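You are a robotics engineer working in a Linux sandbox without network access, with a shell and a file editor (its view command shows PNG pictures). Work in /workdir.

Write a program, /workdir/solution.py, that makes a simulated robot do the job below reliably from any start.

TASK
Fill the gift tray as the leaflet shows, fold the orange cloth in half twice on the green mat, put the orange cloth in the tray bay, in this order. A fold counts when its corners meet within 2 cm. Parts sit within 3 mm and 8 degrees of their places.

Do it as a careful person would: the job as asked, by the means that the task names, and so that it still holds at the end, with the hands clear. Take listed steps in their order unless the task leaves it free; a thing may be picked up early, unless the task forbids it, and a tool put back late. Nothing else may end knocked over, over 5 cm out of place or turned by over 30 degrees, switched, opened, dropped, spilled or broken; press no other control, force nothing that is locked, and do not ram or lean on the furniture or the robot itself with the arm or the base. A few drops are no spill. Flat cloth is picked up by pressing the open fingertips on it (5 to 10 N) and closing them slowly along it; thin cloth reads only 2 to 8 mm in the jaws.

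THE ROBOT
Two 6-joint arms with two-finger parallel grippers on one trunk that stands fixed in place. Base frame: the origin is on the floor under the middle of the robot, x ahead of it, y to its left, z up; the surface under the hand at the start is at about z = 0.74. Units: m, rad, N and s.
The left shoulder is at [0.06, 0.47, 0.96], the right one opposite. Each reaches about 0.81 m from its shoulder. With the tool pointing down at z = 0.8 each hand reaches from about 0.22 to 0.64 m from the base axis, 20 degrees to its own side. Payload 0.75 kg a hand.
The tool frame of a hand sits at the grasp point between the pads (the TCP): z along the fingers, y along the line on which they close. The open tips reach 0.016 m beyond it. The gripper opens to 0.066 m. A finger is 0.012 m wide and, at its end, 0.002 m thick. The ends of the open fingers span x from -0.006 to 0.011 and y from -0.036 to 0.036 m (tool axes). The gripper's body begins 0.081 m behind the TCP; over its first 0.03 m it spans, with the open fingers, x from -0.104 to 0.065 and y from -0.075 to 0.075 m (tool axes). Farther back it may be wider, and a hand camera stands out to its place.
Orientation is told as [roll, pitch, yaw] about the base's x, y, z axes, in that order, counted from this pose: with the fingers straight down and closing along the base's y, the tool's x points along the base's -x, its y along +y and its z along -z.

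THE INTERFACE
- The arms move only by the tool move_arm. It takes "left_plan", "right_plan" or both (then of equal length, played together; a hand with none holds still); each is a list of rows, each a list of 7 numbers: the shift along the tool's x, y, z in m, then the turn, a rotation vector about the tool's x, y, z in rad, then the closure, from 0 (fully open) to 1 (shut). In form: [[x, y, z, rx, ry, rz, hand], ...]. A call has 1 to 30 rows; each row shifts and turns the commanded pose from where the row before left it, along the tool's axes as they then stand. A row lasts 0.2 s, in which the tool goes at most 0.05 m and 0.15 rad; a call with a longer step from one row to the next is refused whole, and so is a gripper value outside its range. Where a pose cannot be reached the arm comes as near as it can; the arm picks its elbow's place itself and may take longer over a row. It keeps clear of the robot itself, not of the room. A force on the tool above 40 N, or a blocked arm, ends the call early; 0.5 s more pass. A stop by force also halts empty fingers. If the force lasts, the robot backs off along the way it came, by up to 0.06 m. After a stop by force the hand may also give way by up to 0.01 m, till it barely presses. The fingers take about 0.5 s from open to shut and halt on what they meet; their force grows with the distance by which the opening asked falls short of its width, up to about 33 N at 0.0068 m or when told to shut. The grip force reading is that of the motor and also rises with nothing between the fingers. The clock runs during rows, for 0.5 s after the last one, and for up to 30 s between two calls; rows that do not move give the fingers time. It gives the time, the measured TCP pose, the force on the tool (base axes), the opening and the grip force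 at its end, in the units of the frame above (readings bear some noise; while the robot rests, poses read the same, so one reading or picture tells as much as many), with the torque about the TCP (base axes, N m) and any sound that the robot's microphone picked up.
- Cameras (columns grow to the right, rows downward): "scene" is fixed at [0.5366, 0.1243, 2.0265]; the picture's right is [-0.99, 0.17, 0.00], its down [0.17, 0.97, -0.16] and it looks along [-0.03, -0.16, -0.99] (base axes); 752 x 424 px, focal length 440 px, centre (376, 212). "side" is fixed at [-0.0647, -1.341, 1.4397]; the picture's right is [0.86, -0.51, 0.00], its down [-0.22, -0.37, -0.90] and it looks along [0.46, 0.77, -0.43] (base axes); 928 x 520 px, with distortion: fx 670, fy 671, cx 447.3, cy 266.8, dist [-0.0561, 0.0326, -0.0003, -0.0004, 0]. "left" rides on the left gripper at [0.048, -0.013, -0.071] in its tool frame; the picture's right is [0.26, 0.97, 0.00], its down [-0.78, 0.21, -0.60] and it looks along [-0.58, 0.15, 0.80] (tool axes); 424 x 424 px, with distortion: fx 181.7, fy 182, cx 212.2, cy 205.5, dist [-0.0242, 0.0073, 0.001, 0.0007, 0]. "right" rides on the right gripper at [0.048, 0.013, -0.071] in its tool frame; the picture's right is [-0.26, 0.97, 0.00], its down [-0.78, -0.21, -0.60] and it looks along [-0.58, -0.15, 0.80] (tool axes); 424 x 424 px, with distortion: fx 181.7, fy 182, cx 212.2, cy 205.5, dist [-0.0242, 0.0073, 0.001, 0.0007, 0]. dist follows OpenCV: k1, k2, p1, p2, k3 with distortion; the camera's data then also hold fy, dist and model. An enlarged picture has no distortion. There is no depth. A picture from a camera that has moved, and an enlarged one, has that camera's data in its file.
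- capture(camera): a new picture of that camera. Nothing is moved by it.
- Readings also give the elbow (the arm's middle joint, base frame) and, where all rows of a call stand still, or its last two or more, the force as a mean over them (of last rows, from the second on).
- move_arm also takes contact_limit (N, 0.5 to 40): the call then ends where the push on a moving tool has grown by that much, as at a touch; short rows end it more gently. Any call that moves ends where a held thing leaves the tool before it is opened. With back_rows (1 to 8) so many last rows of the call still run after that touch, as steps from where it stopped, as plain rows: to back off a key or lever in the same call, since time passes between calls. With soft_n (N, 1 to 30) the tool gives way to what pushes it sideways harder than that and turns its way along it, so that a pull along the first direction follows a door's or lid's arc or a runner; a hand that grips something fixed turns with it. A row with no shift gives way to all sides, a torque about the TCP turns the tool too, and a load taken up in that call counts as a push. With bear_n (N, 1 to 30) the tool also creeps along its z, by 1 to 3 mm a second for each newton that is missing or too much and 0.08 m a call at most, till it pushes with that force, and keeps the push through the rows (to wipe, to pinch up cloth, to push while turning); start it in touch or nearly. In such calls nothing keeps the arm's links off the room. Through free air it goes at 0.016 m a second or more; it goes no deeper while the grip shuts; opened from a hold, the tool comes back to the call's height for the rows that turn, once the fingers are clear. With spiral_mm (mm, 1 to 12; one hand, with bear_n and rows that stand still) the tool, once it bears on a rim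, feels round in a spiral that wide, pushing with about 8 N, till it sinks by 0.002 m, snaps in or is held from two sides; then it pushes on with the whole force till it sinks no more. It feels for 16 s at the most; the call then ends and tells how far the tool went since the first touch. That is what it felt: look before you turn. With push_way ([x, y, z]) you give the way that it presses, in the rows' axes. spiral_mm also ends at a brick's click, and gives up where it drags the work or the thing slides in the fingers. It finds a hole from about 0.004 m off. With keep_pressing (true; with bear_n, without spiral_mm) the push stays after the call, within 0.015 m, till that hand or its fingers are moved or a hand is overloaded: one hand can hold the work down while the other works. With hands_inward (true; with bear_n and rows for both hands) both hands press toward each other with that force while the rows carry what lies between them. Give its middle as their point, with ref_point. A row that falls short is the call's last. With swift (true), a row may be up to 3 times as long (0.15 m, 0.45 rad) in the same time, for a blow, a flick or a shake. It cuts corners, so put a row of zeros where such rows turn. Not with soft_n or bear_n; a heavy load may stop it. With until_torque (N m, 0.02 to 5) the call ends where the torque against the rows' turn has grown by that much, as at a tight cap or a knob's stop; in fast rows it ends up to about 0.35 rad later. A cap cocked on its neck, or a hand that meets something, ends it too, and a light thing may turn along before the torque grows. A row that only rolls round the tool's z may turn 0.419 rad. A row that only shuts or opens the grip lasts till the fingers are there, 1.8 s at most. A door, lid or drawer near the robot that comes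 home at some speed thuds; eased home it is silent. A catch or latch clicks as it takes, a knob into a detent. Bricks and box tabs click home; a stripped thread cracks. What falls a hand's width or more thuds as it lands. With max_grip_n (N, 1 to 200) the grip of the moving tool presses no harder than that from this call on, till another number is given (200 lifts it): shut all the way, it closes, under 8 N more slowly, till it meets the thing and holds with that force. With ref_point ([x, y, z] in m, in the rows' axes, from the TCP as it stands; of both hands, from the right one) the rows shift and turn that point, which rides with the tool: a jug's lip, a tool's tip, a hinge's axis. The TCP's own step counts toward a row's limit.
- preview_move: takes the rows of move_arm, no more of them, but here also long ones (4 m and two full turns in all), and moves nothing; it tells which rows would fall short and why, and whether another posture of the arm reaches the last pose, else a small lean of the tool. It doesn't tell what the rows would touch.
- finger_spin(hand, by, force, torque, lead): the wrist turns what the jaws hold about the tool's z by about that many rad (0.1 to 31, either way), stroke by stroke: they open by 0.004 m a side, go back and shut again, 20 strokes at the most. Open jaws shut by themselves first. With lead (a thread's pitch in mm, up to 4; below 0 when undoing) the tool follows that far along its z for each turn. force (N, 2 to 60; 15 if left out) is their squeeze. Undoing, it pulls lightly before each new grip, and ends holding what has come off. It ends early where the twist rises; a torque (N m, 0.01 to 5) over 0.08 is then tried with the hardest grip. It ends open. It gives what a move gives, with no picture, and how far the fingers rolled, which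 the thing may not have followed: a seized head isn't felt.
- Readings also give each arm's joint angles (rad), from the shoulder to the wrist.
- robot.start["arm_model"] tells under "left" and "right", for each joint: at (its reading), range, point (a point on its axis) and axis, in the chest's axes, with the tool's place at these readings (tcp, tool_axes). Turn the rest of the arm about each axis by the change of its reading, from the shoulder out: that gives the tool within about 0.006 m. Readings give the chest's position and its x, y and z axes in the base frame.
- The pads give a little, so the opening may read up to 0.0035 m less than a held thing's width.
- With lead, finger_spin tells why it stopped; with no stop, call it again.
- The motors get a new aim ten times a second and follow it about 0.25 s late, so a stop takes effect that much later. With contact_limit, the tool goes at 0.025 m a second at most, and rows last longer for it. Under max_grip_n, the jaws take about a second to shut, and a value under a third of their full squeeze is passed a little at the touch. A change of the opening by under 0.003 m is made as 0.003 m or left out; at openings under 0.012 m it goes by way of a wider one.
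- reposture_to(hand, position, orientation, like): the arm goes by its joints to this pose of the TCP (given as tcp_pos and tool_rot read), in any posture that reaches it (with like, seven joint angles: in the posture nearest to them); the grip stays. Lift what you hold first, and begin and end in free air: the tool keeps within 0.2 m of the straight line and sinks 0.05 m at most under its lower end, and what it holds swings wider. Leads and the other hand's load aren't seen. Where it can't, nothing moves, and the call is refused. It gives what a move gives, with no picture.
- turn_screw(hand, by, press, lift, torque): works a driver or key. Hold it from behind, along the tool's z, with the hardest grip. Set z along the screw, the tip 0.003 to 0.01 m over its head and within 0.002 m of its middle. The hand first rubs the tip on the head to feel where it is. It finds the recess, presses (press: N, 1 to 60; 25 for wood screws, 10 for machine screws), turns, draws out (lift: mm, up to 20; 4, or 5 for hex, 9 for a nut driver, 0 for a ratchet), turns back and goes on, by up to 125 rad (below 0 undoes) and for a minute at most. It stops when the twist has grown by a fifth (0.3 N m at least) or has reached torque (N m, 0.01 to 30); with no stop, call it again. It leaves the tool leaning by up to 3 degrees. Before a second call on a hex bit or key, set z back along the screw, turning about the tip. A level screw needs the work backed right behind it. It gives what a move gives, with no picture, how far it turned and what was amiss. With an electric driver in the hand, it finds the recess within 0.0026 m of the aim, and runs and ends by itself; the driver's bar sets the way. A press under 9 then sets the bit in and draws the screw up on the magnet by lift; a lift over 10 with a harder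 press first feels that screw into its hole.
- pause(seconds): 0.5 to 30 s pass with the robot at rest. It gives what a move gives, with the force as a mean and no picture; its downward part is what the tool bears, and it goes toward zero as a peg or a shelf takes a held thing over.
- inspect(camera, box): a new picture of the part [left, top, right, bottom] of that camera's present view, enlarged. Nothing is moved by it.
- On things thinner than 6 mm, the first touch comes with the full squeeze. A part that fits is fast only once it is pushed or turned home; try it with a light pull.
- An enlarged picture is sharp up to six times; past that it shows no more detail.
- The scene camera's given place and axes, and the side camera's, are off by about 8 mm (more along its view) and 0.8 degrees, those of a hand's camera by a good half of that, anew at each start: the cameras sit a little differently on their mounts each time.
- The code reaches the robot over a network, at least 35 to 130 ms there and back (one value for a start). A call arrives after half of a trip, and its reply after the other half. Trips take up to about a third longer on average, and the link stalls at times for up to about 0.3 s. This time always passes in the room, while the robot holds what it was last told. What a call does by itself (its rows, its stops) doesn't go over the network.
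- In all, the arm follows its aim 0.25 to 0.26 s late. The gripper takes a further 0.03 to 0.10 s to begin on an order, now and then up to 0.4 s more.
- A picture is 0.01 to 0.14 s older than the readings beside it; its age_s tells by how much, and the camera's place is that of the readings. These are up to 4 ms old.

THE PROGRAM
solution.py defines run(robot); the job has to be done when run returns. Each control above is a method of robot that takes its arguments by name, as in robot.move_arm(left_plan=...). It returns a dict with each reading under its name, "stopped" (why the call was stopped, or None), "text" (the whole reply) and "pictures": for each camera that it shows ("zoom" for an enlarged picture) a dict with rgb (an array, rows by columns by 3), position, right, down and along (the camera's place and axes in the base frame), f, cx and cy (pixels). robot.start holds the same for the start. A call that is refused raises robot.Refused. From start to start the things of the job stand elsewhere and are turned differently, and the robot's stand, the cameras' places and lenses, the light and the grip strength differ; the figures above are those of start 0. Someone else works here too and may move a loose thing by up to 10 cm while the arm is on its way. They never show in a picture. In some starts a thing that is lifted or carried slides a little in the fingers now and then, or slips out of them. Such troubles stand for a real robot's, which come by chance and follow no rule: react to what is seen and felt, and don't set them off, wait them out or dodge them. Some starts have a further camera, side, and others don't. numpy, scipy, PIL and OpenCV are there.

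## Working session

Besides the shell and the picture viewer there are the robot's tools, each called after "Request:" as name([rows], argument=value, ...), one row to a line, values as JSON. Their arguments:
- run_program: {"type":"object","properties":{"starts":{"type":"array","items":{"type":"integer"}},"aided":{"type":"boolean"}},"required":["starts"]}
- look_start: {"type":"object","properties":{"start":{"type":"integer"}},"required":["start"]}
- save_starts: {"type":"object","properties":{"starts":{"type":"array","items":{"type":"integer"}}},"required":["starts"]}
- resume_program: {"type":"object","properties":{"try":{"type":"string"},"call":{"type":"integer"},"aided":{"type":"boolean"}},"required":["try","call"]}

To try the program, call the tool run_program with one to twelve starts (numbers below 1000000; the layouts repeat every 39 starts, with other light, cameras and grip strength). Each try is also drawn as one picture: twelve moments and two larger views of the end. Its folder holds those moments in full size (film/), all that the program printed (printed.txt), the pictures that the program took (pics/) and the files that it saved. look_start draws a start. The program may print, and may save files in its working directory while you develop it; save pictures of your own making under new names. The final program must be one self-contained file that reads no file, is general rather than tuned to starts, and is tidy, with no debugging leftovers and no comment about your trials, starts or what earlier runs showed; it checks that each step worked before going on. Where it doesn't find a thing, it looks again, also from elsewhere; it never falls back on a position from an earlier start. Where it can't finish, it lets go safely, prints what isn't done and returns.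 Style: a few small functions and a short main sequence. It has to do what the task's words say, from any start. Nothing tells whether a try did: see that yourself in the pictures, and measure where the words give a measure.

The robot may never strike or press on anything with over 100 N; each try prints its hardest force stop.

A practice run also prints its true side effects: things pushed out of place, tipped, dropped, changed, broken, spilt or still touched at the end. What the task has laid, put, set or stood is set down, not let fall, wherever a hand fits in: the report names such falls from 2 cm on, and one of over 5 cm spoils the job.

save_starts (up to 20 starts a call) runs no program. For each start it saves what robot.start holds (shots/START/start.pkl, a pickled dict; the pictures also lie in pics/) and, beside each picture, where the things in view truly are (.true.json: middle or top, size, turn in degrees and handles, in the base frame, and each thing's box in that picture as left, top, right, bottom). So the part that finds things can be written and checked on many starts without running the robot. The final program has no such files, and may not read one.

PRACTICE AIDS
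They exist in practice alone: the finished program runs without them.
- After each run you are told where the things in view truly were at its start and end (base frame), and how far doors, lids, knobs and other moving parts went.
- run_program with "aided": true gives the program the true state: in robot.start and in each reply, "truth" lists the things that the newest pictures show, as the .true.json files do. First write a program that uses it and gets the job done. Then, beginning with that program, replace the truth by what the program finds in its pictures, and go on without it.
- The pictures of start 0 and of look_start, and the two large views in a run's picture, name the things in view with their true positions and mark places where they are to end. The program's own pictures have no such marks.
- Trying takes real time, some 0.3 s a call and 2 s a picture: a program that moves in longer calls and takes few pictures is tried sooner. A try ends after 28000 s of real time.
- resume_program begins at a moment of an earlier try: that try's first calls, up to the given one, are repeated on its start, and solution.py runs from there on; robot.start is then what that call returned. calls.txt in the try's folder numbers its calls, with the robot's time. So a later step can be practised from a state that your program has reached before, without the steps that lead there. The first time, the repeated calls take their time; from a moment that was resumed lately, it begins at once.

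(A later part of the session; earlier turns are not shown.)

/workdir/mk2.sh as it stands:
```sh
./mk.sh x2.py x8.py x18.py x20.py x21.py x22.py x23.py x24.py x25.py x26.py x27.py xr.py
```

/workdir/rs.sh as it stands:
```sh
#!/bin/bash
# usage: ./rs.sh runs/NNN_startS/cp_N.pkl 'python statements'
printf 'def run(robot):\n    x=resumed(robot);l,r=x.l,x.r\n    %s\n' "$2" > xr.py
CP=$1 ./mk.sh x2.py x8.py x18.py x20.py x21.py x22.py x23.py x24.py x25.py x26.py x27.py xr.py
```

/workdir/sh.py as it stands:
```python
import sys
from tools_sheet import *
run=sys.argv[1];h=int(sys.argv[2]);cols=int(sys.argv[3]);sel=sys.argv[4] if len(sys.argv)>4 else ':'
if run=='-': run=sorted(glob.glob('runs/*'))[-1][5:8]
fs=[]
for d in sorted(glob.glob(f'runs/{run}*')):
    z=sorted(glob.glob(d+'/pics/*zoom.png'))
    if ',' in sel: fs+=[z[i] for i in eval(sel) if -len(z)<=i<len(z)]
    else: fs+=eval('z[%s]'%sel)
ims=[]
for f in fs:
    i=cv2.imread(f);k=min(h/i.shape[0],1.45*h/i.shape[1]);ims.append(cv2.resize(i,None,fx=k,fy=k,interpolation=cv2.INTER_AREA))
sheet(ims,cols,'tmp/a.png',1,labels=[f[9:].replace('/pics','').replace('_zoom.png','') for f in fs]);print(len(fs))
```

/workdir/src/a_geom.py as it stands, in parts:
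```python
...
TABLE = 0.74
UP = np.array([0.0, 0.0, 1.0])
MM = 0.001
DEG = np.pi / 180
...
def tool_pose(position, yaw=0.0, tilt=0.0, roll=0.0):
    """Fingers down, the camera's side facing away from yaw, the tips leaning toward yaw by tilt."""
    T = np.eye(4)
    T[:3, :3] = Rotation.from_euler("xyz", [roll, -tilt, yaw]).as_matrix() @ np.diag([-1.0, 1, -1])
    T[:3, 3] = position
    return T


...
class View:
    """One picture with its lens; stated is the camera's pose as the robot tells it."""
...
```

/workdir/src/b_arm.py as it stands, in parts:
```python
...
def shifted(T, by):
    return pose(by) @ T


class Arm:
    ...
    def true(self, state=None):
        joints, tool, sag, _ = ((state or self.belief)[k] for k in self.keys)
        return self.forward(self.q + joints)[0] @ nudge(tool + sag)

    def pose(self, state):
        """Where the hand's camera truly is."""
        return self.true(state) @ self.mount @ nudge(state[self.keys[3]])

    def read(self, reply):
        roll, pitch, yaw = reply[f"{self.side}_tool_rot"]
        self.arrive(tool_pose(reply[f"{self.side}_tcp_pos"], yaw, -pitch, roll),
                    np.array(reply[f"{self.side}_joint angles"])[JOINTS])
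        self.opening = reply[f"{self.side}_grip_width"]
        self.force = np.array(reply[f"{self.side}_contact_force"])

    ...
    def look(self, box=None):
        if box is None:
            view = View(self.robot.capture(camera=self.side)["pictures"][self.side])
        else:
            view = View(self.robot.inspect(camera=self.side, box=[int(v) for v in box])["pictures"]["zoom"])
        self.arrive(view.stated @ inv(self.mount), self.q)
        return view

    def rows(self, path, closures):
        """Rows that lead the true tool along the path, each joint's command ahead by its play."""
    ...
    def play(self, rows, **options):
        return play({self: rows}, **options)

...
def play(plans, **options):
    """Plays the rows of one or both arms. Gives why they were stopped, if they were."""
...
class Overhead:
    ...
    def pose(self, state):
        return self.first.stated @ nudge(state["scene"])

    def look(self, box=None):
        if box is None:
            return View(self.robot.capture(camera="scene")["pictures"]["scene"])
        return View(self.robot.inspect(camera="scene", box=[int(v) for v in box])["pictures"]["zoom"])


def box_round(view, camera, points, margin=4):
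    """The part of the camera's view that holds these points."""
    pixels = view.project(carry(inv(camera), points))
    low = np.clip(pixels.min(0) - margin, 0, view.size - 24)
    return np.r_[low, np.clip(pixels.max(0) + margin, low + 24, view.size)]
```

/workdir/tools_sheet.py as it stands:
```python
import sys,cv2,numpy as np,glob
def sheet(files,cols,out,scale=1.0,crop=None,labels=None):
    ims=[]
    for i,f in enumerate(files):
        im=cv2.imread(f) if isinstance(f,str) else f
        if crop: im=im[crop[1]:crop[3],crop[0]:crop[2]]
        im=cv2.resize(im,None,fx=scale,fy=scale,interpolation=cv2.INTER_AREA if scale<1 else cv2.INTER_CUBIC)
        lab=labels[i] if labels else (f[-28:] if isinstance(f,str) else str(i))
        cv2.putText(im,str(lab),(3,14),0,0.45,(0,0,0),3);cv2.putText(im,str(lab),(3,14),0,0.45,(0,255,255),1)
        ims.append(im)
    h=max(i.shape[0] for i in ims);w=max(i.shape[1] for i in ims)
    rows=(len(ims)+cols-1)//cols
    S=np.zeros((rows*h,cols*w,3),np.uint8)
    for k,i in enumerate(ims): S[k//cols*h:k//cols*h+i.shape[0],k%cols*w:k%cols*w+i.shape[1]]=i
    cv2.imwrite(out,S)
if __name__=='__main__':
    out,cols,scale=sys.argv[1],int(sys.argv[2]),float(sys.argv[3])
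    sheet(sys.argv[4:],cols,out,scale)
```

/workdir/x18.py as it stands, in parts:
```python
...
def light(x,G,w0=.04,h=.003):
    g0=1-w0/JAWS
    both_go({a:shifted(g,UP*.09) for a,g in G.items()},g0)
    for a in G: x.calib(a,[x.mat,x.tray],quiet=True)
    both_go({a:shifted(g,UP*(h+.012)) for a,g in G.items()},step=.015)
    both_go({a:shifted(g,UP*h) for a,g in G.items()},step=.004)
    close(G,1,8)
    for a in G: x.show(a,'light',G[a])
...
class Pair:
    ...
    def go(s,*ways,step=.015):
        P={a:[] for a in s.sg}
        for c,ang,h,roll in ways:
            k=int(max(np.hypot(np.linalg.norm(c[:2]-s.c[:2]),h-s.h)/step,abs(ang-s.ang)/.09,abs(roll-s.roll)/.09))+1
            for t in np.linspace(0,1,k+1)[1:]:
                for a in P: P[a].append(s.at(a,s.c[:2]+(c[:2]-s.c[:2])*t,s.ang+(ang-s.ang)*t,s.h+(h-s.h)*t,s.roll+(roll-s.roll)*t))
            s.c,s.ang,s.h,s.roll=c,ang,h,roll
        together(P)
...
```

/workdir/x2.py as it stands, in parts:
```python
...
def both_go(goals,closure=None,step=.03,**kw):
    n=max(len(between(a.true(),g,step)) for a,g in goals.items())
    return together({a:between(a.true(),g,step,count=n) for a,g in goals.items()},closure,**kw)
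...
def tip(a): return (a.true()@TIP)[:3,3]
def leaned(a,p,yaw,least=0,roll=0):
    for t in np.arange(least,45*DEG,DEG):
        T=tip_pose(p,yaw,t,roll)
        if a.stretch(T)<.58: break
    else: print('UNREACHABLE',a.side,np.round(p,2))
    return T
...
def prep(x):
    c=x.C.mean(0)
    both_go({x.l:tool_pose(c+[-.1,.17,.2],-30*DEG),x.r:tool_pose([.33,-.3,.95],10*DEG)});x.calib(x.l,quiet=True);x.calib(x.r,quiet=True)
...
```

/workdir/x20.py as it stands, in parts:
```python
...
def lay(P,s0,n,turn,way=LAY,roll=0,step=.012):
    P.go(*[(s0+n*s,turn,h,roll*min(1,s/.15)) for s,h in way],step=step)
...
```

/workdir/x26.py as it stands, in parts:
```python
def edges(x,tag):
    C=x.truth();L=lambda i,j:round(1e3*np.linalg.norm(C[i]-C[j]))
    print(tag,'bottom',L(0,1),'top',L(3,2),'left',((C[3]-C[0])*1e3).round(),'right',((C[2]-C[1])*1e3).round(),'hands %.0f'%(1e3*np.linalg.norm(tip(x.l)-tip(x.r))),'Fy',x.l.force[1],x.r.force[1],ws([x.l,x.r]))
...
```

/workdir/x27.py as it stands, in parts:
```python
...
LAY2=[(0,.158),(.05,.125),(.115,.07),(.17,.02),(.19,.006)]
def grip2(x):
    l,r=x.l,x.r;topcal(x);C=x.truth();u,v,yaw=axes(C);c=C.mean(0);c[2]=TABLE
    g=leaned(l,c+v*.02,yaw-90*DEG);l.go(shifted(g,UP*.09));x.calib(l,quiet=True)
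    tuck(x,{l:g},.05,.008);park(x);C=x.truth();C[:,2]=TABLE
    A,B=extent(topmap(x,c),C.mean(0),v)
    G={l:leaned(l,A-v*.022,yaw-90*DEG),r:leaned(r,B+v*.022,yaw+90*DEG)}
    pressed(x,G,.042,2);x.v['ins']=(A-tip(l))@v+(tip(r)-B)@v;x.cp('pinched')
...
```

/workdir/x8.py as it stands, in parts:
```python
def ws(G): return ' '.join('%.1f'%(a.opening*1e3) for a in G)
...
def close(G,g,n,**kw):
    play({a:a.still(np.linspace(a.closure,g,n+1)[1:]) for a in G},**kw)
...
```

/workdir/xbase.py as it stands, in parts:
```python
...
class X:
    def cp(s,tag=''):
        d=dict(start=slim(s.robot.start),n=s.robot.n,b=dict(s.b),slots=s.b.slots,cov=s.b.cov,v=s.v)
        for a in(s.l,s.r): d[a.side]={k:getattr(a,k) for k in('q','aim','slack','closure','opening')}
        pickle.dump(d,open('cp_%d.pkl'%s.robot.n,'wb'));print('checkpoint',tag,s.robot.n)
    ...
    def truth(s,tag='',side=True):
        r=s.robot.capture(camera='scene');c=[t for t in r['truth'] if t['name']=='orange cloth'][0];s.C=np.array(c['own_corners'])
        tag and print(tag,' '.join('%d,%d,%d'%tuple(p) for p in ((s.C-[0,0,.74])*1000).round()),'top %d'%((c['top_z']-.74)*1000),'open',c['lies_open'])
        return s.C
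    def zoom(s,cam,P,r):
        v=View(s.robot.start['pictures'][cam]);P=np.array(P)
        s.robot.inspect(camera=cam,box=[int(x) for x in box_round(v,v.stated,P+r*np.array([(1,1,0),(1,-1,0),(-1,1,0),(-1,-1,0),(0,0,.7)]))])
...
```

```bash
cd /workdir; for f in x3r x4r x5r x6r x7r; do echo "## $f"; cat $f.py; done | cut -c1-260
```

```text
## x3r
def preview(a,goal):
    row=[*map(float,six(inv(a.forward(a.aim)[0])@goal)),0.0]
    return a.robot.preview_move(**{a.side+'_plan':[row]})['text']
def trial(x,a,P,inward,yaw,bite,out,roll=0,tilt=0,f=7,film=True):
    op=bite+out;g0=1-op/JAWS;G=tip_pose(P+inward*(bite-op/2),yaw,tilt)
    sgn=np.sign(G[:3,1]@inward);G=G@pose((0,0,TIPS))@pose(rotvec=(-sgn*roll,0,0))@pose((0,0,-TIPS))
    print('TRIAL',a.side,bite,out,roll/DEG,'inner-outer height',((carry(G,[0,sgn*op/2,TIPS])-carry(G,[0,-sgn*op/2,TIPS]))[2]*1e3).round(1))
    a.go(shifted(G,UP*.06),g0);a.go(shifted(G,UP*.012),step=.015);a.go(shifted(G,UP*.002),step=.004);x.show(a,'touch',G)
    a.play(a.still([g0]*4),bear_n=f);x.show(a,'bear',G)
    for seg in np.split(np.linspace(g0,1,10)[1:],3):
        a.play(a.still(seg),bear_n=f);x.zoom('side',P+inward*.02,.045)
    x.show(a,'shut',G)
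    a.go(shifted(a.true(),UP*.04+inward*.02));x.zoom('side',P+inward*.02+UP*.01,.045);x.truth('lifted');x.show(a,'lifted')
    a.go(shifted(G,UP*.01-inward*.02));a.play(a.still([.5,0]));a.go(shifted(a.true(),UP*.12))
def run(robot):
    x=X(robot);prep(x);l,r=x.l,x.r
    if x.id==30:
        for a,s in((l,1),(r,-1)):
            for px in(.26,.23,.2,.17):
                for z in (.74,.78): print(a.side,px,z,preview(a,tip_pose([px,s*.15,z],-s*90*DEG,10*DEG))[:200])
    l.go(tool_pose([.25,.45,1.0]))
    V={30:[(.058,.008,0),(.058,.008,1.5)],15:[(.04,.008,2),(.064,.002-.0,-0)],21:[(.03,.008,3),(.068,-.002,0)]}[x.id]
    for k,(bite,out,roll) in enumerate(V):
        C=x.truth('start');u=unit(C[2]-C[1]);v=np.cross(UP,u);yaw=np.arctan2(u[1],u[0])
        r.go(tool_pose(C[1]+u*.1+UP*.13,yaw+90*DEG));x.calib(r,[x.mat,x.tray]+[x.cloth]*(k==0))
        if k==0: trial(x,r,C[1]+v*.018,u,yaw+90*DEG,bite,out,roll*DEG)
        else: trial(x,r,C[2]-u*.018,v,yaw,bite,out,roll*DEG,20*DEG)
## x4r
def run(robot):
    x=X(robot);prep(x);l,r=x.l,x.r
    V={5:[('x',.005,.015),('x',.005,.035)],7:[('x',.02,.035),('x',.02,.015)],21:[('y',.005,.015),('y',.005,.035)],27:[('d',.012,0),('d',.03,0)],35:[('a',.04,0),('a',.055,0)]}[x.id]
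    C=x.truth('start');u=unit(C[2]-C[1]);v=np.cross(UP,u);yaw=np.arctan2(u[1],u[0]);G={}
    for a,s,P,(kind,e,side) in zip((l,r),(1,-1),C,V):
        print(a.side,kind,e,side);w=-s*v;d=unit(u+w)
        if kind=='x': G[a]=leaned(a,P+u*(e+.033)+w*side,yaw-s*90*DEG,5*DEG)
        if kind=='y': G[a]=leaned(a,P+w*(e+.033)+u*side,yaw)
        if kind=='d': G[a]=leaned(a,P+d*(e+.033),yaw+s*45*DEG)
        if kind=='a': G[a]=leaned(a,P+d*e,yaw-s*45*DEG)
    pinch(x,G);x.truth('shut');x.zoom('side',tip(r),.06)
    both_go({a:shifted(a.true(),UP*.06+u*.02) for a in G});C=x.truth('lifted');x.zoom('side',tip(r)-UP*.03,.07);x.zoom('side',tip(l)-UP*.03,.07)
    for a,P in zip((l,r),C): x.show(a,'lifted');print('corner-tip',((P-tip(a))*1e3).round())
    both_go({a:shifted(G[a],UP*.01) for a in G});play({a:a.still([.6,.2]) for a in G});both_go({a:shifted(G[a],UP*.1) for a in G});park(x)
    C=x.truth('released');x.zoom('scene',C.mean(0),.18)
## x5r
def run(robot):
    x=X(robot);prep(x)
    V={30:dict(),20:dict(inset=.014),2:dict(way=1,xe=.3,ymid=.06,inset=.042),15:dict(inset=.02,f=9,ymid=.06)}[x.id]
    fold1(x,**V)
## x6r
def ws(G): return ' '.join('%.1f/%.0f'%(a.opening*1e3,a.reply[a.side+'_gripper_force']) for a in G)
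def down(x,G,g0):
    both_go({a:shifted(g,UP*.04) for a,g in G.items()},g0)
    both_go({a:shifted(g,UP*.012) for a,g in G.items()},step=.015)
    both_go({a:shifted(g,UP*.002) for a,g in G.items()},step=.004)
def close(G,g,n,**kw):
    play({a:a.still(np.linspace(a.closure,g,n+1)[1:]) for a in G},**kw)
def test(x,G,kind):
    down(x,G,0)
    if kind=='slow':
        close(G,0,4,bear_n=6);close(G,1,30,bear_n=6)
    if kind=='light':
        close(G,0,6,bear_n=2);close(G,1,12,bear_n=2)
    if kind=='hard':
        close(G,0,4,bear_n=14);close(G,1,12,bear_n=14)
    if kind=='two':
        close(G,0,4,bear_n=6);close(G,.5,6,bear_n=6);H={a:a.true() for a in G}
        both_go({a:shifted(H[a],UP*.008) for a in G},step=.004);x.zoom('side',tip(x.r),.05)
        both_go({a:shifted(H[a],UP*.001) for a in G},step=.004)
        close(G,.5,3,bear_n=5);close(G,1,6,bear_n=5)
    if kind=='retry':
        close(G,0,4,bear_n=6);close(G,.85,10,bear_n=6);H={a:a.true() for a in G}
        both_go({a:shifted(H[a],UP*.025) for a in G},step=.008);close(G,.4,2);x.zoom('side',tip(x.r)-UP*.02,.05)
        both_go({a:shifted(H[a],UP*.003) for a in G},step=.006);close(G,1,6)
    F=[a.force[2] for a in G];w=ws(G);x.zoom('side',tip(x.r),.05)
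    both_go({a:shifted(a.true(),UP*.04) for a in G},step=.015);print('RESULT',kind,'Fz',F,w,'->',ws(G));x.zoom('side',tip(x.r)-UP*.03,.05)
    both_go({a:shifted(G[a],UP*.008) for a in G},step=.015);close(G,.5,2);both_go({a:shifted(G[a],UP*.08) for a in G})
def run(robot):
    x=X(robot);prep(x);l,r=x.l,x.r
    V={30:['two','light','slow'],20:['retry','hard','two'],2:['light','retry','slow'],15:['slow','two','hard']}[x.id]
    for k,kind in enumerate(V):
        C=x.truth();u=unit(C[2]-C[1]+C[3]-C[0]);v=np.cross(UP,u);yaw=np.arctan2(u[1],u[0])
        L,R=[((C[0]+C[3])/2,(C[1]+C[2])/2),(C[0]+u*.057,C[1]+u*.057),(C[3]-u*.057,C[2]-u*.057)][k]
        G={l:leaned(l,L-v*.028,yaw-90*DEG,0),r:leaned(r,R+v*.028,yaw+90*DEG,0)}
        both_go({a:shifted(g,UP*.07) for a,g in G.items()},0)
        if k==0:
            for a in G: x.calib(a,quiet=True)
        test(x,G,kind)
## x7r
def run(robot):
    x=X(robot);prep(x);l=x.l;C=x.C;u=unit(C[2]-C[1]);v=np.cross(UP,u);yaw=np.arctan2(u[1],u[0]);ims=[]
    for back,z in ((.16,.07),(.2,.1)):
        l.go(tool_pose(C[3]-u*back-v*.12+UP*z,yaw));x.calib(l)
        P=C[3]-v*.125;cam=l.pose(x.b);w=l.look(box_round(View(robot.start['pictures']['left']),cam,P+np.array([v*.07,-v*.07,UP*.03])))
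        a,b=np.meshgrid(np.arange(60,190,.1),np.arange(30,-10,-.1));pts=C[3]-v*a[...,None]*MM+UP*b[...,None]*MM
        uv=w.project(carry(inv(l.pose(x.b)),pts)).astype(np.float32)-.5
        im=cv2.remap(w.rgb[:,:,::-1].copy(),uv[...,0],uv[...,1],cv2.INTER_CUBIC)
        for k in range(0,1300,100): cv2.line(im,(k,0),(k,400),(255,255,255),1);cv2.putText(im,str(60+k//10),(k+2,14),0,.5,(255,255,255))
        for k in range(0,400,100): cv2.line(im,(0,k),(1300,k),(255,255,255),1)
        ims.append(im)
    cv2.imwrite('prof.png',np.vstack(ims))
```

```bash
cd /workdir; cat mk.sh; cat > x28.py <<'EOF'
def hang3(x,xs=.47,ys=.15,taut=-.003,way=LAY2):
    P=Pair(x);P.half=(.34-x.v['ins'])/2+taut
    turn=90*DEG;n=np.array([1.,0,0]);s0=np.array([xs,ys,0])-n*way[-1][0]
    P.go((P.c,P.ang,.06,0),(P.c*.5+s0*.5,P.ang,.19,0),(s0,turn,.19,0),step=.025)
    lay(P,s0,n,turn,way);edges(x,'   laid');x.v['ends']=[tip(x.l),tip(x.r)]
    G=[x.l,x.r];close(G,.7,2);both_go({a:shifted(a.true(),UP*.08) for a in G})
    B=np.r_[x.v['ends'][1][:2],TABLE];x.r.go(tool_pose([.3,-.3,.95],60*DEG),step=.04)
    light(x,{x.l:leaned(x.l,B,-90*DEG,15*DEG)},.036,.002);pairs(x,'repinched');x.cp('repinched')
def pairs(x,tag):
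    C=x.truth();f=lambda v:'(%d,%d,%d)'%tuple((v*1e3).round())
    print(tag,'L',f(tip(x.l)-UP*TABLE),'right pair',f((C[1]+C[2])/2-UP*TABLE),f(C[1]-C[2]),'left pair',f((C[0]+C[3])/2-UP*TABLE),f(C[0]-C[3]),ws([x.l,x.r]))
def lpath(x,ways,yaw=-90*DEG,least=15*DEG):
    a=x.l;p=tip(a);path=[]
    for q in ways:
        q=np.array(q,float)+UP*TABLE
        path+=[leaned(a,p+(q-p)*t,yaw,least) for t in np.linspace(0,1,int(np.linalg.norm(q-p)/.012)+2)[1:]];p=q
    a.play(a.rows(path,a.closure))
def peek(x,a,P,r):
    v=View(x.robot.start['pictures'][a.side]);a.look(box_round(v,a.pose(x.b),np.array(P)+r*np.array([(1,1,-.5),(1,-1,-.5),(-1,1,-.5),(-1,-1,-.5),(0,0,1)])))
EOF
sed -i 's/x27.py xr.py/x27.py x28.py xr.py/' rs.sh mk2.sh
cat > xr.py <<'EOF'
def run(robot):
    x=X(robot);l,r=x.l,x.r;prep(x);grip2(x);hang3(x)
    B=np.r_[x.v['ends'][1][:2],0];r.go(tool_pose([.36,-.2,.86],90*DEG,40*DEG))
    for an,dy in ((35,.015),(60,.02),(85,.02)):
        lpath(x,[B+[-.16*(1-np.cos(an*DEG)),dy,.16*np.sin(an*DEG)]]);pairs(x,str(an));x.zoom('side',B+[-.1,.06,.8],.14);peek(x,r,B+[-.1,.03,.8],.12)
    lpath(x,[B+[-.15,-.03,.2]]);pairs(x,'up');x.zoom('side',B+[-.1,.06,.8],.14);peek(x,r,B+[-.1,.03,.8],.12)
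EOF
./mk2.sh
```

```text
#!/bin/bash
# usage: [CP=runs/NNN_startS/cp_N.pkl] ./mk.sh files...
cat src/a_geom.py src/b_arm.py xbase.py "$@" > solution.py
[ -n "$CP" ] && python3 -c "import zlib,base64;print('CP=',repr(base64.b64encode(zlib.compress(open('$CP','rb').read()))))" >> solution.py
python3 -m py_compile solution.py
```

Request:
run_program(starts=[30,20], aided=true)

```text
start 30: the program ran to its end; ended at 71 s after 53 calls; force stops 0; side effects: gift cloth is still touched; picture: runs/054_start30/film.png
truly, at the start (base frame, m): incense stand middle [0.526, -0.207, 0.757], turned -169.0 degrees; blue powder jar middle [0.605, -0.418, 0.765], turned 145.0 degrees; brass bell middle [0.572, -0.301, 0.779], turned 139.0 degrees; green powder jar middle [0.358, -0.265, 0.765], turned -14.0 degrees; brass candlestick middle [0.279, -0.298, 0.763], turned -128.0 degrees; white candle middle [0.461, -0.225, 0.765], turned -2.0 degrees; stubby incense stick middle [0.427, -0.302, 0.758], turned 3.0 degrees; orange cloth middle [0.439, 0.009, 0.742], its own corners [[0.257, 0.16, 0.74], [0.282, -0.168, 0.74], [0.621, -0.144, 0.74], [0.596, 0.185, 0.74]], 100% lying open; green mat top [0.547, -0.18, 0.74], turned -90.0 degrees; tray bay top [0.365, -0.485, 0.745], turned -90.0 degrees; red-lined gift tray middle [0.396, -0.485, 0.752], turned -90.0 degrees; leaflet middle [0.768, -0.468, 0.873], turned -82.0 degrees
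truly, at the end (base frame, m): incense stand middle [0.526, -0.207, 0.757], turned -169.0 degrees; blue powder jar middle [0.605, -0.418, 0.765], turned 145.0 degrees; brass bell middle [0.572, -0.301, 0.779], turned 139.0 degrees; green powder jar middle [0.358, -0.265, 0.765], turned -14.0 degrees; brass candlestick middle [0.279, -0.298, 0.763], turned -128.0 degrees; white candle middle [0.461, -0.225, 0.765], turned -2.0 degrees; stubby incense stick middle [0.427, -0.302, 0.758], turned 3.0 degrees; orange cloth middle [0.342, 0.054, 0.829], its own corners [[0.325, 0.2, 0.74], [0.318, -0.078, 0.857], [0.357, -0.064, 0.84], [0.335, 0.193, 0.74]], 26% lying open; green mat top [0.547, -0.18, 0.74], turned -90.0 degrees; tray bay top [0.365, -0.485, 0.745], turned -90.0 degrees; red-lined gift tray middle [0.396, -0.485, 0.752], turned -90.0 degrees
truly, parts that move: floor fan vanes turns from 0 (shut) to 180 (open) degrees: 0 at the start, 0 to 0 on the way, 0 at the end
checkpoint pinched 24
   laid bottom 338 top 334 left [ 9. -2. -1.] right [-3.  1.  0.] hands 295 Fy 2.7 -11.6 1.5 1.5
light l t=58 miss [-0.3 -0.7  2.3] [-0.3 -0.  -0.1] Fz 5.7 w 0.0018 33.2 
repinched L (473,1,2) right pair (362,-32,0) (11,-1,1) left pair (328,302,0) (-10,0,1) 1.8 20.1
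checkpoint repinched 36
35 L (444,20,84) right pair (377,-28,8) (10,2,17) left pair (328,301,0) (-9,0,1) 1.8 20.1
60 L (394,23,141) right pair (384,-23,42) (-31,-8,23) left pair (338,288,0) (-10,3,1) 1.8 20.1
85 L (328,22,160) right pair (328,-26,62) (-17,1,15) left pair (346,272,0) (-9,6,0) 1.8 20.1
up L (322,-27,204) right pair (333,-74,108) (-32,-6,16) left pair (332,207,0) (-8,9,0) 1.8 20.1

start 20: the program ran to its end; ended at 69 s after 53 calls; force stops 0; side effects: gift cloth is still touched; picture: runs/054_start20/film.png
truly, at the start (base frame, m): incense stand middle [0.441, -0.216, 0.757], turned 123.0 degrees; blue powder jar middle [0.556, -0.294, 0.765], turned 106.0 degrees; brass bell middle [0.447, -0.288, 0.779], turned -110.0 degrees; green powder jar middle [0.585, -0.22, 0.765], turned -39.0 degrees; brass candlestick middle [0.362, -0.216, 0.763], turned 79.0 degrees; white candle middle [0.36, -0.303, 0.765], turned -97.0 degrees; stubby incense stick middle [0.3, -0.198, 0.758], turned -62.0 degrees; orange cloth middle [0.436, 0.045, 0.742], its own corners [[0.227, 0.156, 0.74], [0.318, -0.161, 0.74], [0.645, -0.068, 0.74], [0.554, 0.25, 0.74]], 100% lying open; green mat top [0.547, -0.18, 0.74], turned -90.0 degrees; tray bay top [0.365, -0.485, 0.745], turned -90.0 degrees; red-lined gift tray middle [0.396, -0.485, 0.752], turned -90.0 degrees
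truly, at the end (base frame, m): incense stand middle [0.441, -0.216, 0.757], turned 123.0 degrees; blue powder jar middle [0.556, -0.294, 0.765], turned 106.0 degrees; brass bell middle [0.447, -0.288, 0.779], turned -110.0 degrees; green powder jar middle [0.585, -0.22, 0.765], turned -39.0 degrees; brass candlestick middle [0.362, -0.216, 0.763], turned 79.0 degrees; white candle middle [0.36, -0.303, 0.765], turned -97.0 degrees; stubby incense stick middle [0.3, -0.198, 0.758], turned -62.0 degrees; orange cloth middle [0.339, 0.052, 0.828], its own corners [[0.32, 0.194, 0.741], [0.315, -0.085, 0.844], [0.361, -0.056, 0.831], [0.329, 0.189, 0.74]], 25% lying open; green mat top [0.547, -0.18, 0.74], turned -90.0 degrees; tray bay top [0.365, -0.485, 0.745], turned -90.0 degrees; red-lined gift tray middle [0.396, -0.485, 0.752], turned -90.0 degrees; leaflet middle [0.764, -0.387, 0.873], turned -81.0 degrees
truly, parts that move: floor fan vanes turns from 0 (shut) to 180 (open) degrees: 0 at the start, 0 to 0 on the way, 0 at the end
checkpoint pinched 24
   laid bottom 337 top 338 left [ 7.  0. -1.] right [ 3. -1.  0.] hands 285 Fy 3.4 -4.7 1.6 1.6
light l t=58 miss [-0.1  0.5  2.2] [-0.1 -0.3  0.2] Fz 5.1 w 0.0018 18.8 
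repinched L (478,9,2) right pair (365,-38,3) (2,3,6) left pair (316,296,0) (-7,-3,0) 1.8 20.0
checkpoint repinched 36
35 L (449,25,85) right pair (362,-34,25) (1,5,0) left pair (316,296,0) (-8,-3,0) 1.6 20.0
60 L (397,28,139) right pair (322,-34,66) (3,5,0) left pair (324,288,0) (-8,-1,0) 1.6 20.0
85 L (333,28,161) right pair (258,-28,83) (-13,13,7) left pair (336,278,0) (-9,2,1) 1.6 20.0
up L (327,-21,204) right pair (341,-70,97) (-44,-28,11) left pair (325,194,0) (-8,5,1) 1.6 20.0
```

```bash
cd /workdir; python3 sh.py - 280 4 "-8:"
```

```text
16
```

View /workdir/tmp/a.png

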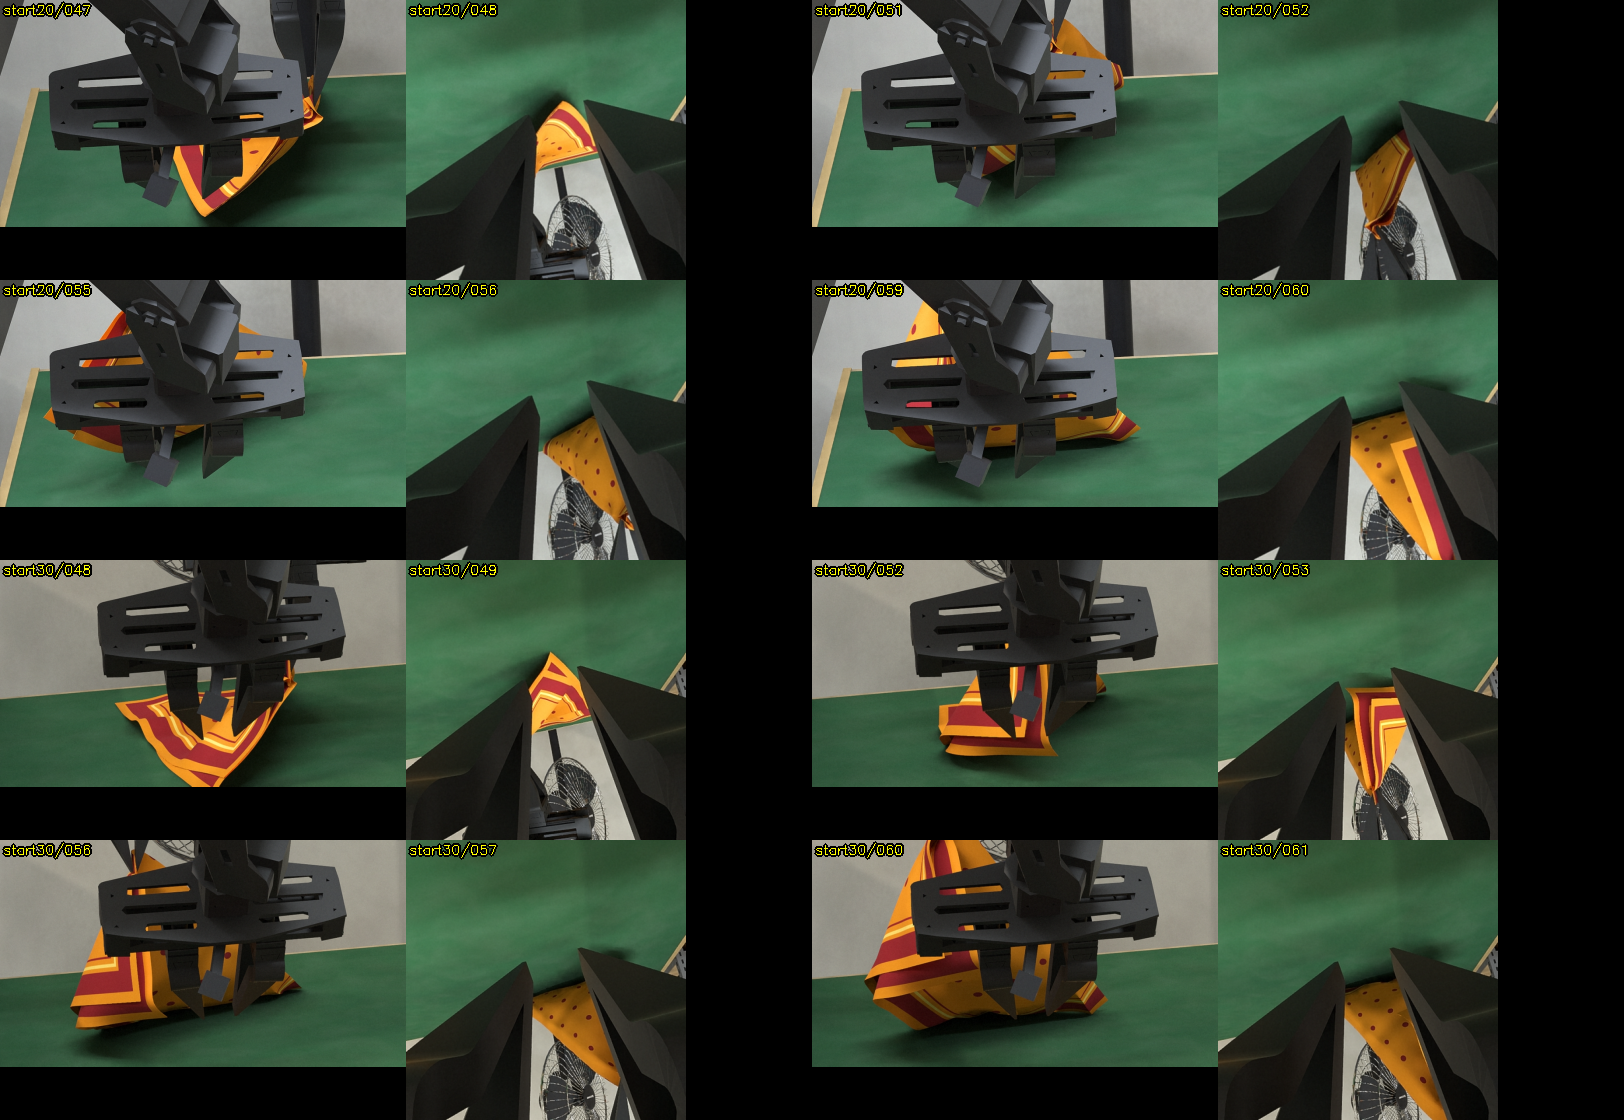

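```bash
cd /workdir; python3 - <<'EOF'
s=open('x28.py').read()
s=s.replace("""    B=np.r_[x.v['ends'][1][:2],TABLE];x.r.go(tool_pose([.3,-.3,.95],60*DEG),step=.04)
    light(x,{x.l:leaned(x.l,B,-90*DEG,15*DEG)},.036,.002);pairs(x,'repinched');x.cp('repinched')
""","""    x.r.go(tool_pose([.55,-.3,1.05],60*DEG),step=.04);pairs(x,'released');x.cp('released')
def repinch(x,w0=.036,h=.007,dx=0,pic=True):
    B=np.r_[x.v['ends'][1][:2],TABLE];pic and x.zoom('side',B+[-.03,0,0],.05)
    light(x,{x.l:leaned(x.l,B+[dx,0,0],-90*DEG,15*DEG)},w0,h);pairs(x,'repinched');pic and x.zoom('side',B+[-.03,0,0],.05);x.cp('repinched')
def sail(x,*ways):
    B=np.r_[x.v['ends'][1][:2],0]
    for w in ways:
        lpath(x,[B+np.array(w)*MM]);pairs(x,str(w));x.zoom('side',B+[-.08,.06,.78],.13)
""")
open('x28.py','w').write(s)
EOF
cat > xr.py <<'EOF'
def run(robot):
    x=X(robot);l,r=x.l,x.r;prep(x);grip2(x);hang3(x);repinch(x)
    sail(x,(-25,10,80),(-60,10,120),(-110,10,145))
EOF
./mk2.sh
```

```text
(no output)
```

Request:
run_program(starts=[30,20,27], aided=true)

```text
start 30: the program ran to its end; ended at 69 s after 48 calls; force stops 0; side effects: gift cloth is still touched; picture: runs/055_start30/film.png
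truly, at the start (base frame, m): incense stand middle [0.526, -0.207, 0.757], turned -169.0 degrees; blue powder jar middle [0.605, -0.418, 0.765], turned 145.0 degrees; brass bell middle [0.572, -0.301, 0.779], turned 139.0 degrees; green powder jar middle [0.358, -0.265, 0.765], turned -14.0 degrees; brass candlestick middle [0.279, -0.298, 0.763], turned -128.0 degrees; white candle middle [0.461, -0.225, 0.765], turned -2.0 degrees; stubby incense stick middle [0.427, -0.302, 0.758], turned 3.0 degrees; orange cloth middle [0.439, 0.009, 0.742], its own corners [[0.257, 0.16, 0.74], [0.282, -0.168, 0.74], [0.621, -0.144, 0.74], [0.596, 0.185, 0.74]], 100% lying open; green mat top [0.547, -0.18, 0.74], turned -90.0 degrees; tray bay top [0.365, -0.485, 0.745], turned -90.0 degrees; red-lined gift tray middle [0.396, -0.485, 0.752], turned -90.0 degrees; leaflet middle [0.768, -0.468, 0.873], turned -82.0 degrees
truly, at the end (base frame, m): incense stand middle [0.526, -0.207, 0.757], turned -169.0 degrees; blue powder jar middle [0.605, -0.418, 0.765], turned 145.0 degrees; brass bell middle [0.572, -0.301, 0.779], turned 139.0 degrees; green powder jar middle [0.358, -0.265, 0.765], turned -14.0 degrees; brass candlestick middle [0.279, -0.298, 0.763], turned -128.0 degrees; white candle middle [0.461, -0.225, 0.765], turned -2.0 degrees; stubby incense stick middle [0.427, -0.302, 0.758], turned 3.0 degrees; orange cloth middle [0.382, 0.11, 0.784], its own corners [[0.37, 0.274, 0.74], [0.354, -0.021, 0.775], [0.365, -0.008, 0.746], [0.376, 0.273, 0.74]], 30% lying open; green mat top [0.547, -0.18, 0.74], turned -90.0 degrees; tray bay top [0.365, -0.485, 0.745], turned -90.0 degrees; leaflet middle [0.768, -0.468, 0.873], turned -82.0 degrees; red-lined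 gift tray middle [0.396, -0.485, 0.752], turned -90.0 degrees
truly, parts that move: floor fan vanes turns from 0 (shut) to 180 (open) degrees: 0 at the start, 0 to 0 on the way, 0 at the end
checkpoint pinched 24
   laid bottom 335 top 339 left [ 7.  2. -2.] right [-5. -2. -1.] hands 295 Fy 3.3 -11.1 1.5 1.5
released L (468,296,82) right pair (342,-23,0) (4,4,1) left pair (338,314,0) (-6,-1,0) 20.1 20.4
checkpoint released 31
light l t=62 miss [-0.2 -1.5  6. ] [-0.2 -0.5  0.2] Fz 2.0 w 0.0015 32.6 
repinched L (474,0,6) right pair (341,-23,0) (4,4,1) left pair (338,314,0) (-6,-1,1) 1.5 20.4
checkpoint repinched 39
(-25, 10, 80) L (451,16,76) right pair (344,-26,8) (8,3,2) left pair (339,312,0) (-6,-1,0) 1.5 20.4
(-60, 10, 120) L (413,11,121) right pair (328,-40,34) (11,3,7) left pair (357,293,0) (-6,0,0) 1.5 20.4
(-110, 10, 145) L (364,11,147) right pair (351,-22,22) (-17,-12,31) left pair (373,274,0) (-6,1,0) 1.5 20.4

start 20: the program ran to its end; ended at 69 s after 48 calls; force stops 0; side effects: gift cloth is still touched; picture: runs/055_start20/film.png
truly, at the start (base frame, m): incense stand middle [0.441, -0.216, 0.757], turned 123.0 degrees; blue powder jar middle [0.556, -0.294, 0.765], turned 106.0 degrees; brass bell middle [0.447, -0.288, 0.779], turned -110.0 degrees; green powder jar middle [0.585, -0.22, 0.765], turned -39.0 degrees; brass candlestick middle [0.362, -0.216, 0.763], turned 79.0 degrees; white candle middle [0.36, -0.303, 0.765], turned -97.0 degrees; stubby incense stick middle [0.3, -0.198, 0.758], turned -62.0 degrees; orange cloth middle [0.436, 0.045, 0.742], its own corners [[0.227, 0.156, 0.74], [0.318, -0.161, 0.74], [0.645, -0.068, 0.74], [0.554, 0.25, 0.74]], 100% lying open; green mat top [0.547,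 -0.18, 0.74], turned -90.0 degrees; tray bay top [0.365, -0.485, 0.745], turned -90.0 degrees; red-lined gift tray middle [0.396, -0.485, 0.752], turned -90.0 degrees
truly, at the end (base frame, m): incense stand middle [0.441, -0.216, 0.757], turned 123.0 degrees; blue powder jar middle [0.556, -0.294, 0.765], turned 106.0 degrees; brass bell middle [0.447, -0.288, 0.779], turned -110.0 degrees; green powder jar middle [0.585, -0.22, 0.765], turned -39.0 degrees; brass candlestick middle [0.362, -0.216, 0.763], turned 79.0 degrees; white candle middle [0.36, -0.303, 0.765], turned -97.0 degrees; stubby incense stick middle [0.3, -0.198, 0.758], turned -62.0 degrees; orange cloth middle [0.38, 0.112, 0.789], its own corners [[0.323, 0.266, 0.74], [0.289, -0.046, 0.819], [0.295, -0.048, 0.812], [0.348, 0.269, 0.74]], 30% lying open; green mat top [0.547, -0.18, 0.74], turned -90.0 degrees; tray bay top [0.365, -0.485, 0.745], turned -90.0 degrees; leaflet middle [0.764, -0.387, 0.873], turned -81.0 degrees; red-lined gift tray middle [0.396, -0.485, 0.752], turned -90.0 degrees
truly, parts that move: floor fan vanes turns from 0 (shut) to 180 (open) degrees: 0 at the start, 0 to 0 on the way, 0 at the end
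checkpoint pinched 24
   laid bottom 339 top 337 left [23.  4. -3.] right [ 5.  5. -1.] hands 291 Fy 3.4 1.9 1.6 1.6
released L (469,298,78) right pair (346,-30,0) (-4,-4,1) left pair (322,306,0) (-24,-6,0) 19.4 20.0
checkpoint released 31
light l t=63 miss [-4.5 -0.3  2.5] [1.  0.2 0.1] Fz 4.2 w 0.002 6.4 
repinched L (472,4,3) right pair (362,-37,0) (-2,-4,1) left pair (324,298,0) (-23,-7,1) 2.0 20.0
checkpoint repinched 39
(-25, 10, 80) L (453,18,74) right pair (364,-38,16) (-1,-2,7) left pair (321,296,1) (-24,-7,2) 1.8 20.0
(-60, 10, 120) L (417,14,121) right pair (332,-44,58) (-2,-1,7) left pair (330,282,1) (-24,-6,2) 1.8 20.0
(-110, 10, 145) L (368,13,145) right pair (291,-46,75) (-6,3,6) left pair (335,268,0) (-24,-2,1) 1.8 20.0

start 27: the program ran to its end; ended at 68 s after 48 calls; force stops 0; side effects: gift cloth is still touched; picture: runs/055_start27/film.png
truly, at the start (base frame, m): incense stand middle [0.525, -0.314, 0.757], turned -153.0 degrees; blue powder jar middle [0.499, -0.257, 0.765], turned -121.0 degrees; brass bell middle [0.665, -0.249, 0.779], turned 115.0 degrees; green powder jar middle [0.668, -0.36, 0.765], turned 100.0 degrees; brass candlestick middle [0.395, -0.237, 0.763], turned -125.0 degrees; white candle middle [0.453, -0.316, 0.765], turned 129.0 degrees; stubby incense stick middle [0.568, -0.272, 0.758], turned 13.0 degrees; orange cloth middle [0.486, 0.018, 0.742], its own corners [[0.305, 0.17, 0.74], [0.327, -0.158, 0.74], [0.667, -0.136, 0.74], [0.644, 0.193, 0.74]], 100% lying open; green mat top [0.597, -0.18, 0.74], turned -90.0 degrees; tray bay top [0.415, -0.485, 0.745], turned -90.0 degrees; red-lined gift tray middle [0.446, -0.485, 0.752], turned -90.0 degrees
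truly, at the end (base frame, m): incense stand middle [0.525, -0.314, 0.757], turned -153.0 degrees; blue powder jar middle [0.499, -0.257, 0.765], turned -121.0 degrees; brass bell middle [0.665, -0.249, 0.779], turned 115.0 degrees; green powder jar middle [0.668, -0.36, 0.765], turned 100.0 degrees; brass candlestick middle [0.395, -0.237, 0.763], turned -125.0 degrees; white candle middle [0.453, -0.316, 0.765], turned 129.0 degrees; stubby incense stick middle [0.568, -0.272, 0.758], turned 13.0 degrees; orange cloth middle [0.375, 0.12, 0.789], its own corners [[0.36, 0.289, 0.74], [0.354, -0.012, 0.756], [0.366, -0.033, 0.755], [0.353, 0.28, 0.74]], 30% lying open; green mat top [0.597, -0.18, 0.74], turned -90.0 degrees; tray bay top [0.415, -0.485, 0.745], turned -90.0 degrees; leaflet middle [0.831, -0.313, 0.873], turned -89.0 degrees; red-lined gift tray middle [0.446, -0.485, 0.752], turned -90.0 degrees
truly, parts that move: floor fan vanes turns from 0 (shut) to 180 (open) degrees: 0 at the start, 0 to 0 on the way, 0 at the end
checkpoint pinched 24
   laid bottom 335 top 329 left [ -2. -11.  -2.] right [ 3. -5. -2.] hands 278 Fy 3.4 -13.0 1.7 1.7
released L (467,291,80) right pair (340,-28,0) (-4,8,1) left pair (328,304,0) (1,9,1) 19.4 19.7
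checkpoint released 31
light l t=62 miss [-1.8 -0.   3.9] [ 0.5  0.1 -0.2] Fz 0.3 w 0.0017 32.7 
repinched L (471,9,4) right pair (342,-28,0) (-3,7,1) left pair (328,304,0) (1,9,1) 1.7 19.7
checkpoint repinched 39
(-25, 10, 80) L (447,22,75) right pair (347,-30,8) (-2,9,-1) left pair (330,303,0) (2,10,1) 1.7 19.7
(-60, 10, 120) L (413,20,121) right pair (376,-28,2) (-6,19,1) left pair (342,296,0) (3,10,1) 1.7 19.7
(-110, 10, 145) L (365,18,146) right pair (360,-22,15) (-11,22,0) left pair (356,286,0) (7,9,0) 1.7 19.7
```

```bash
cd /workdir; python3 sh.py - 250 5 "-5:"
```

```text
15
```

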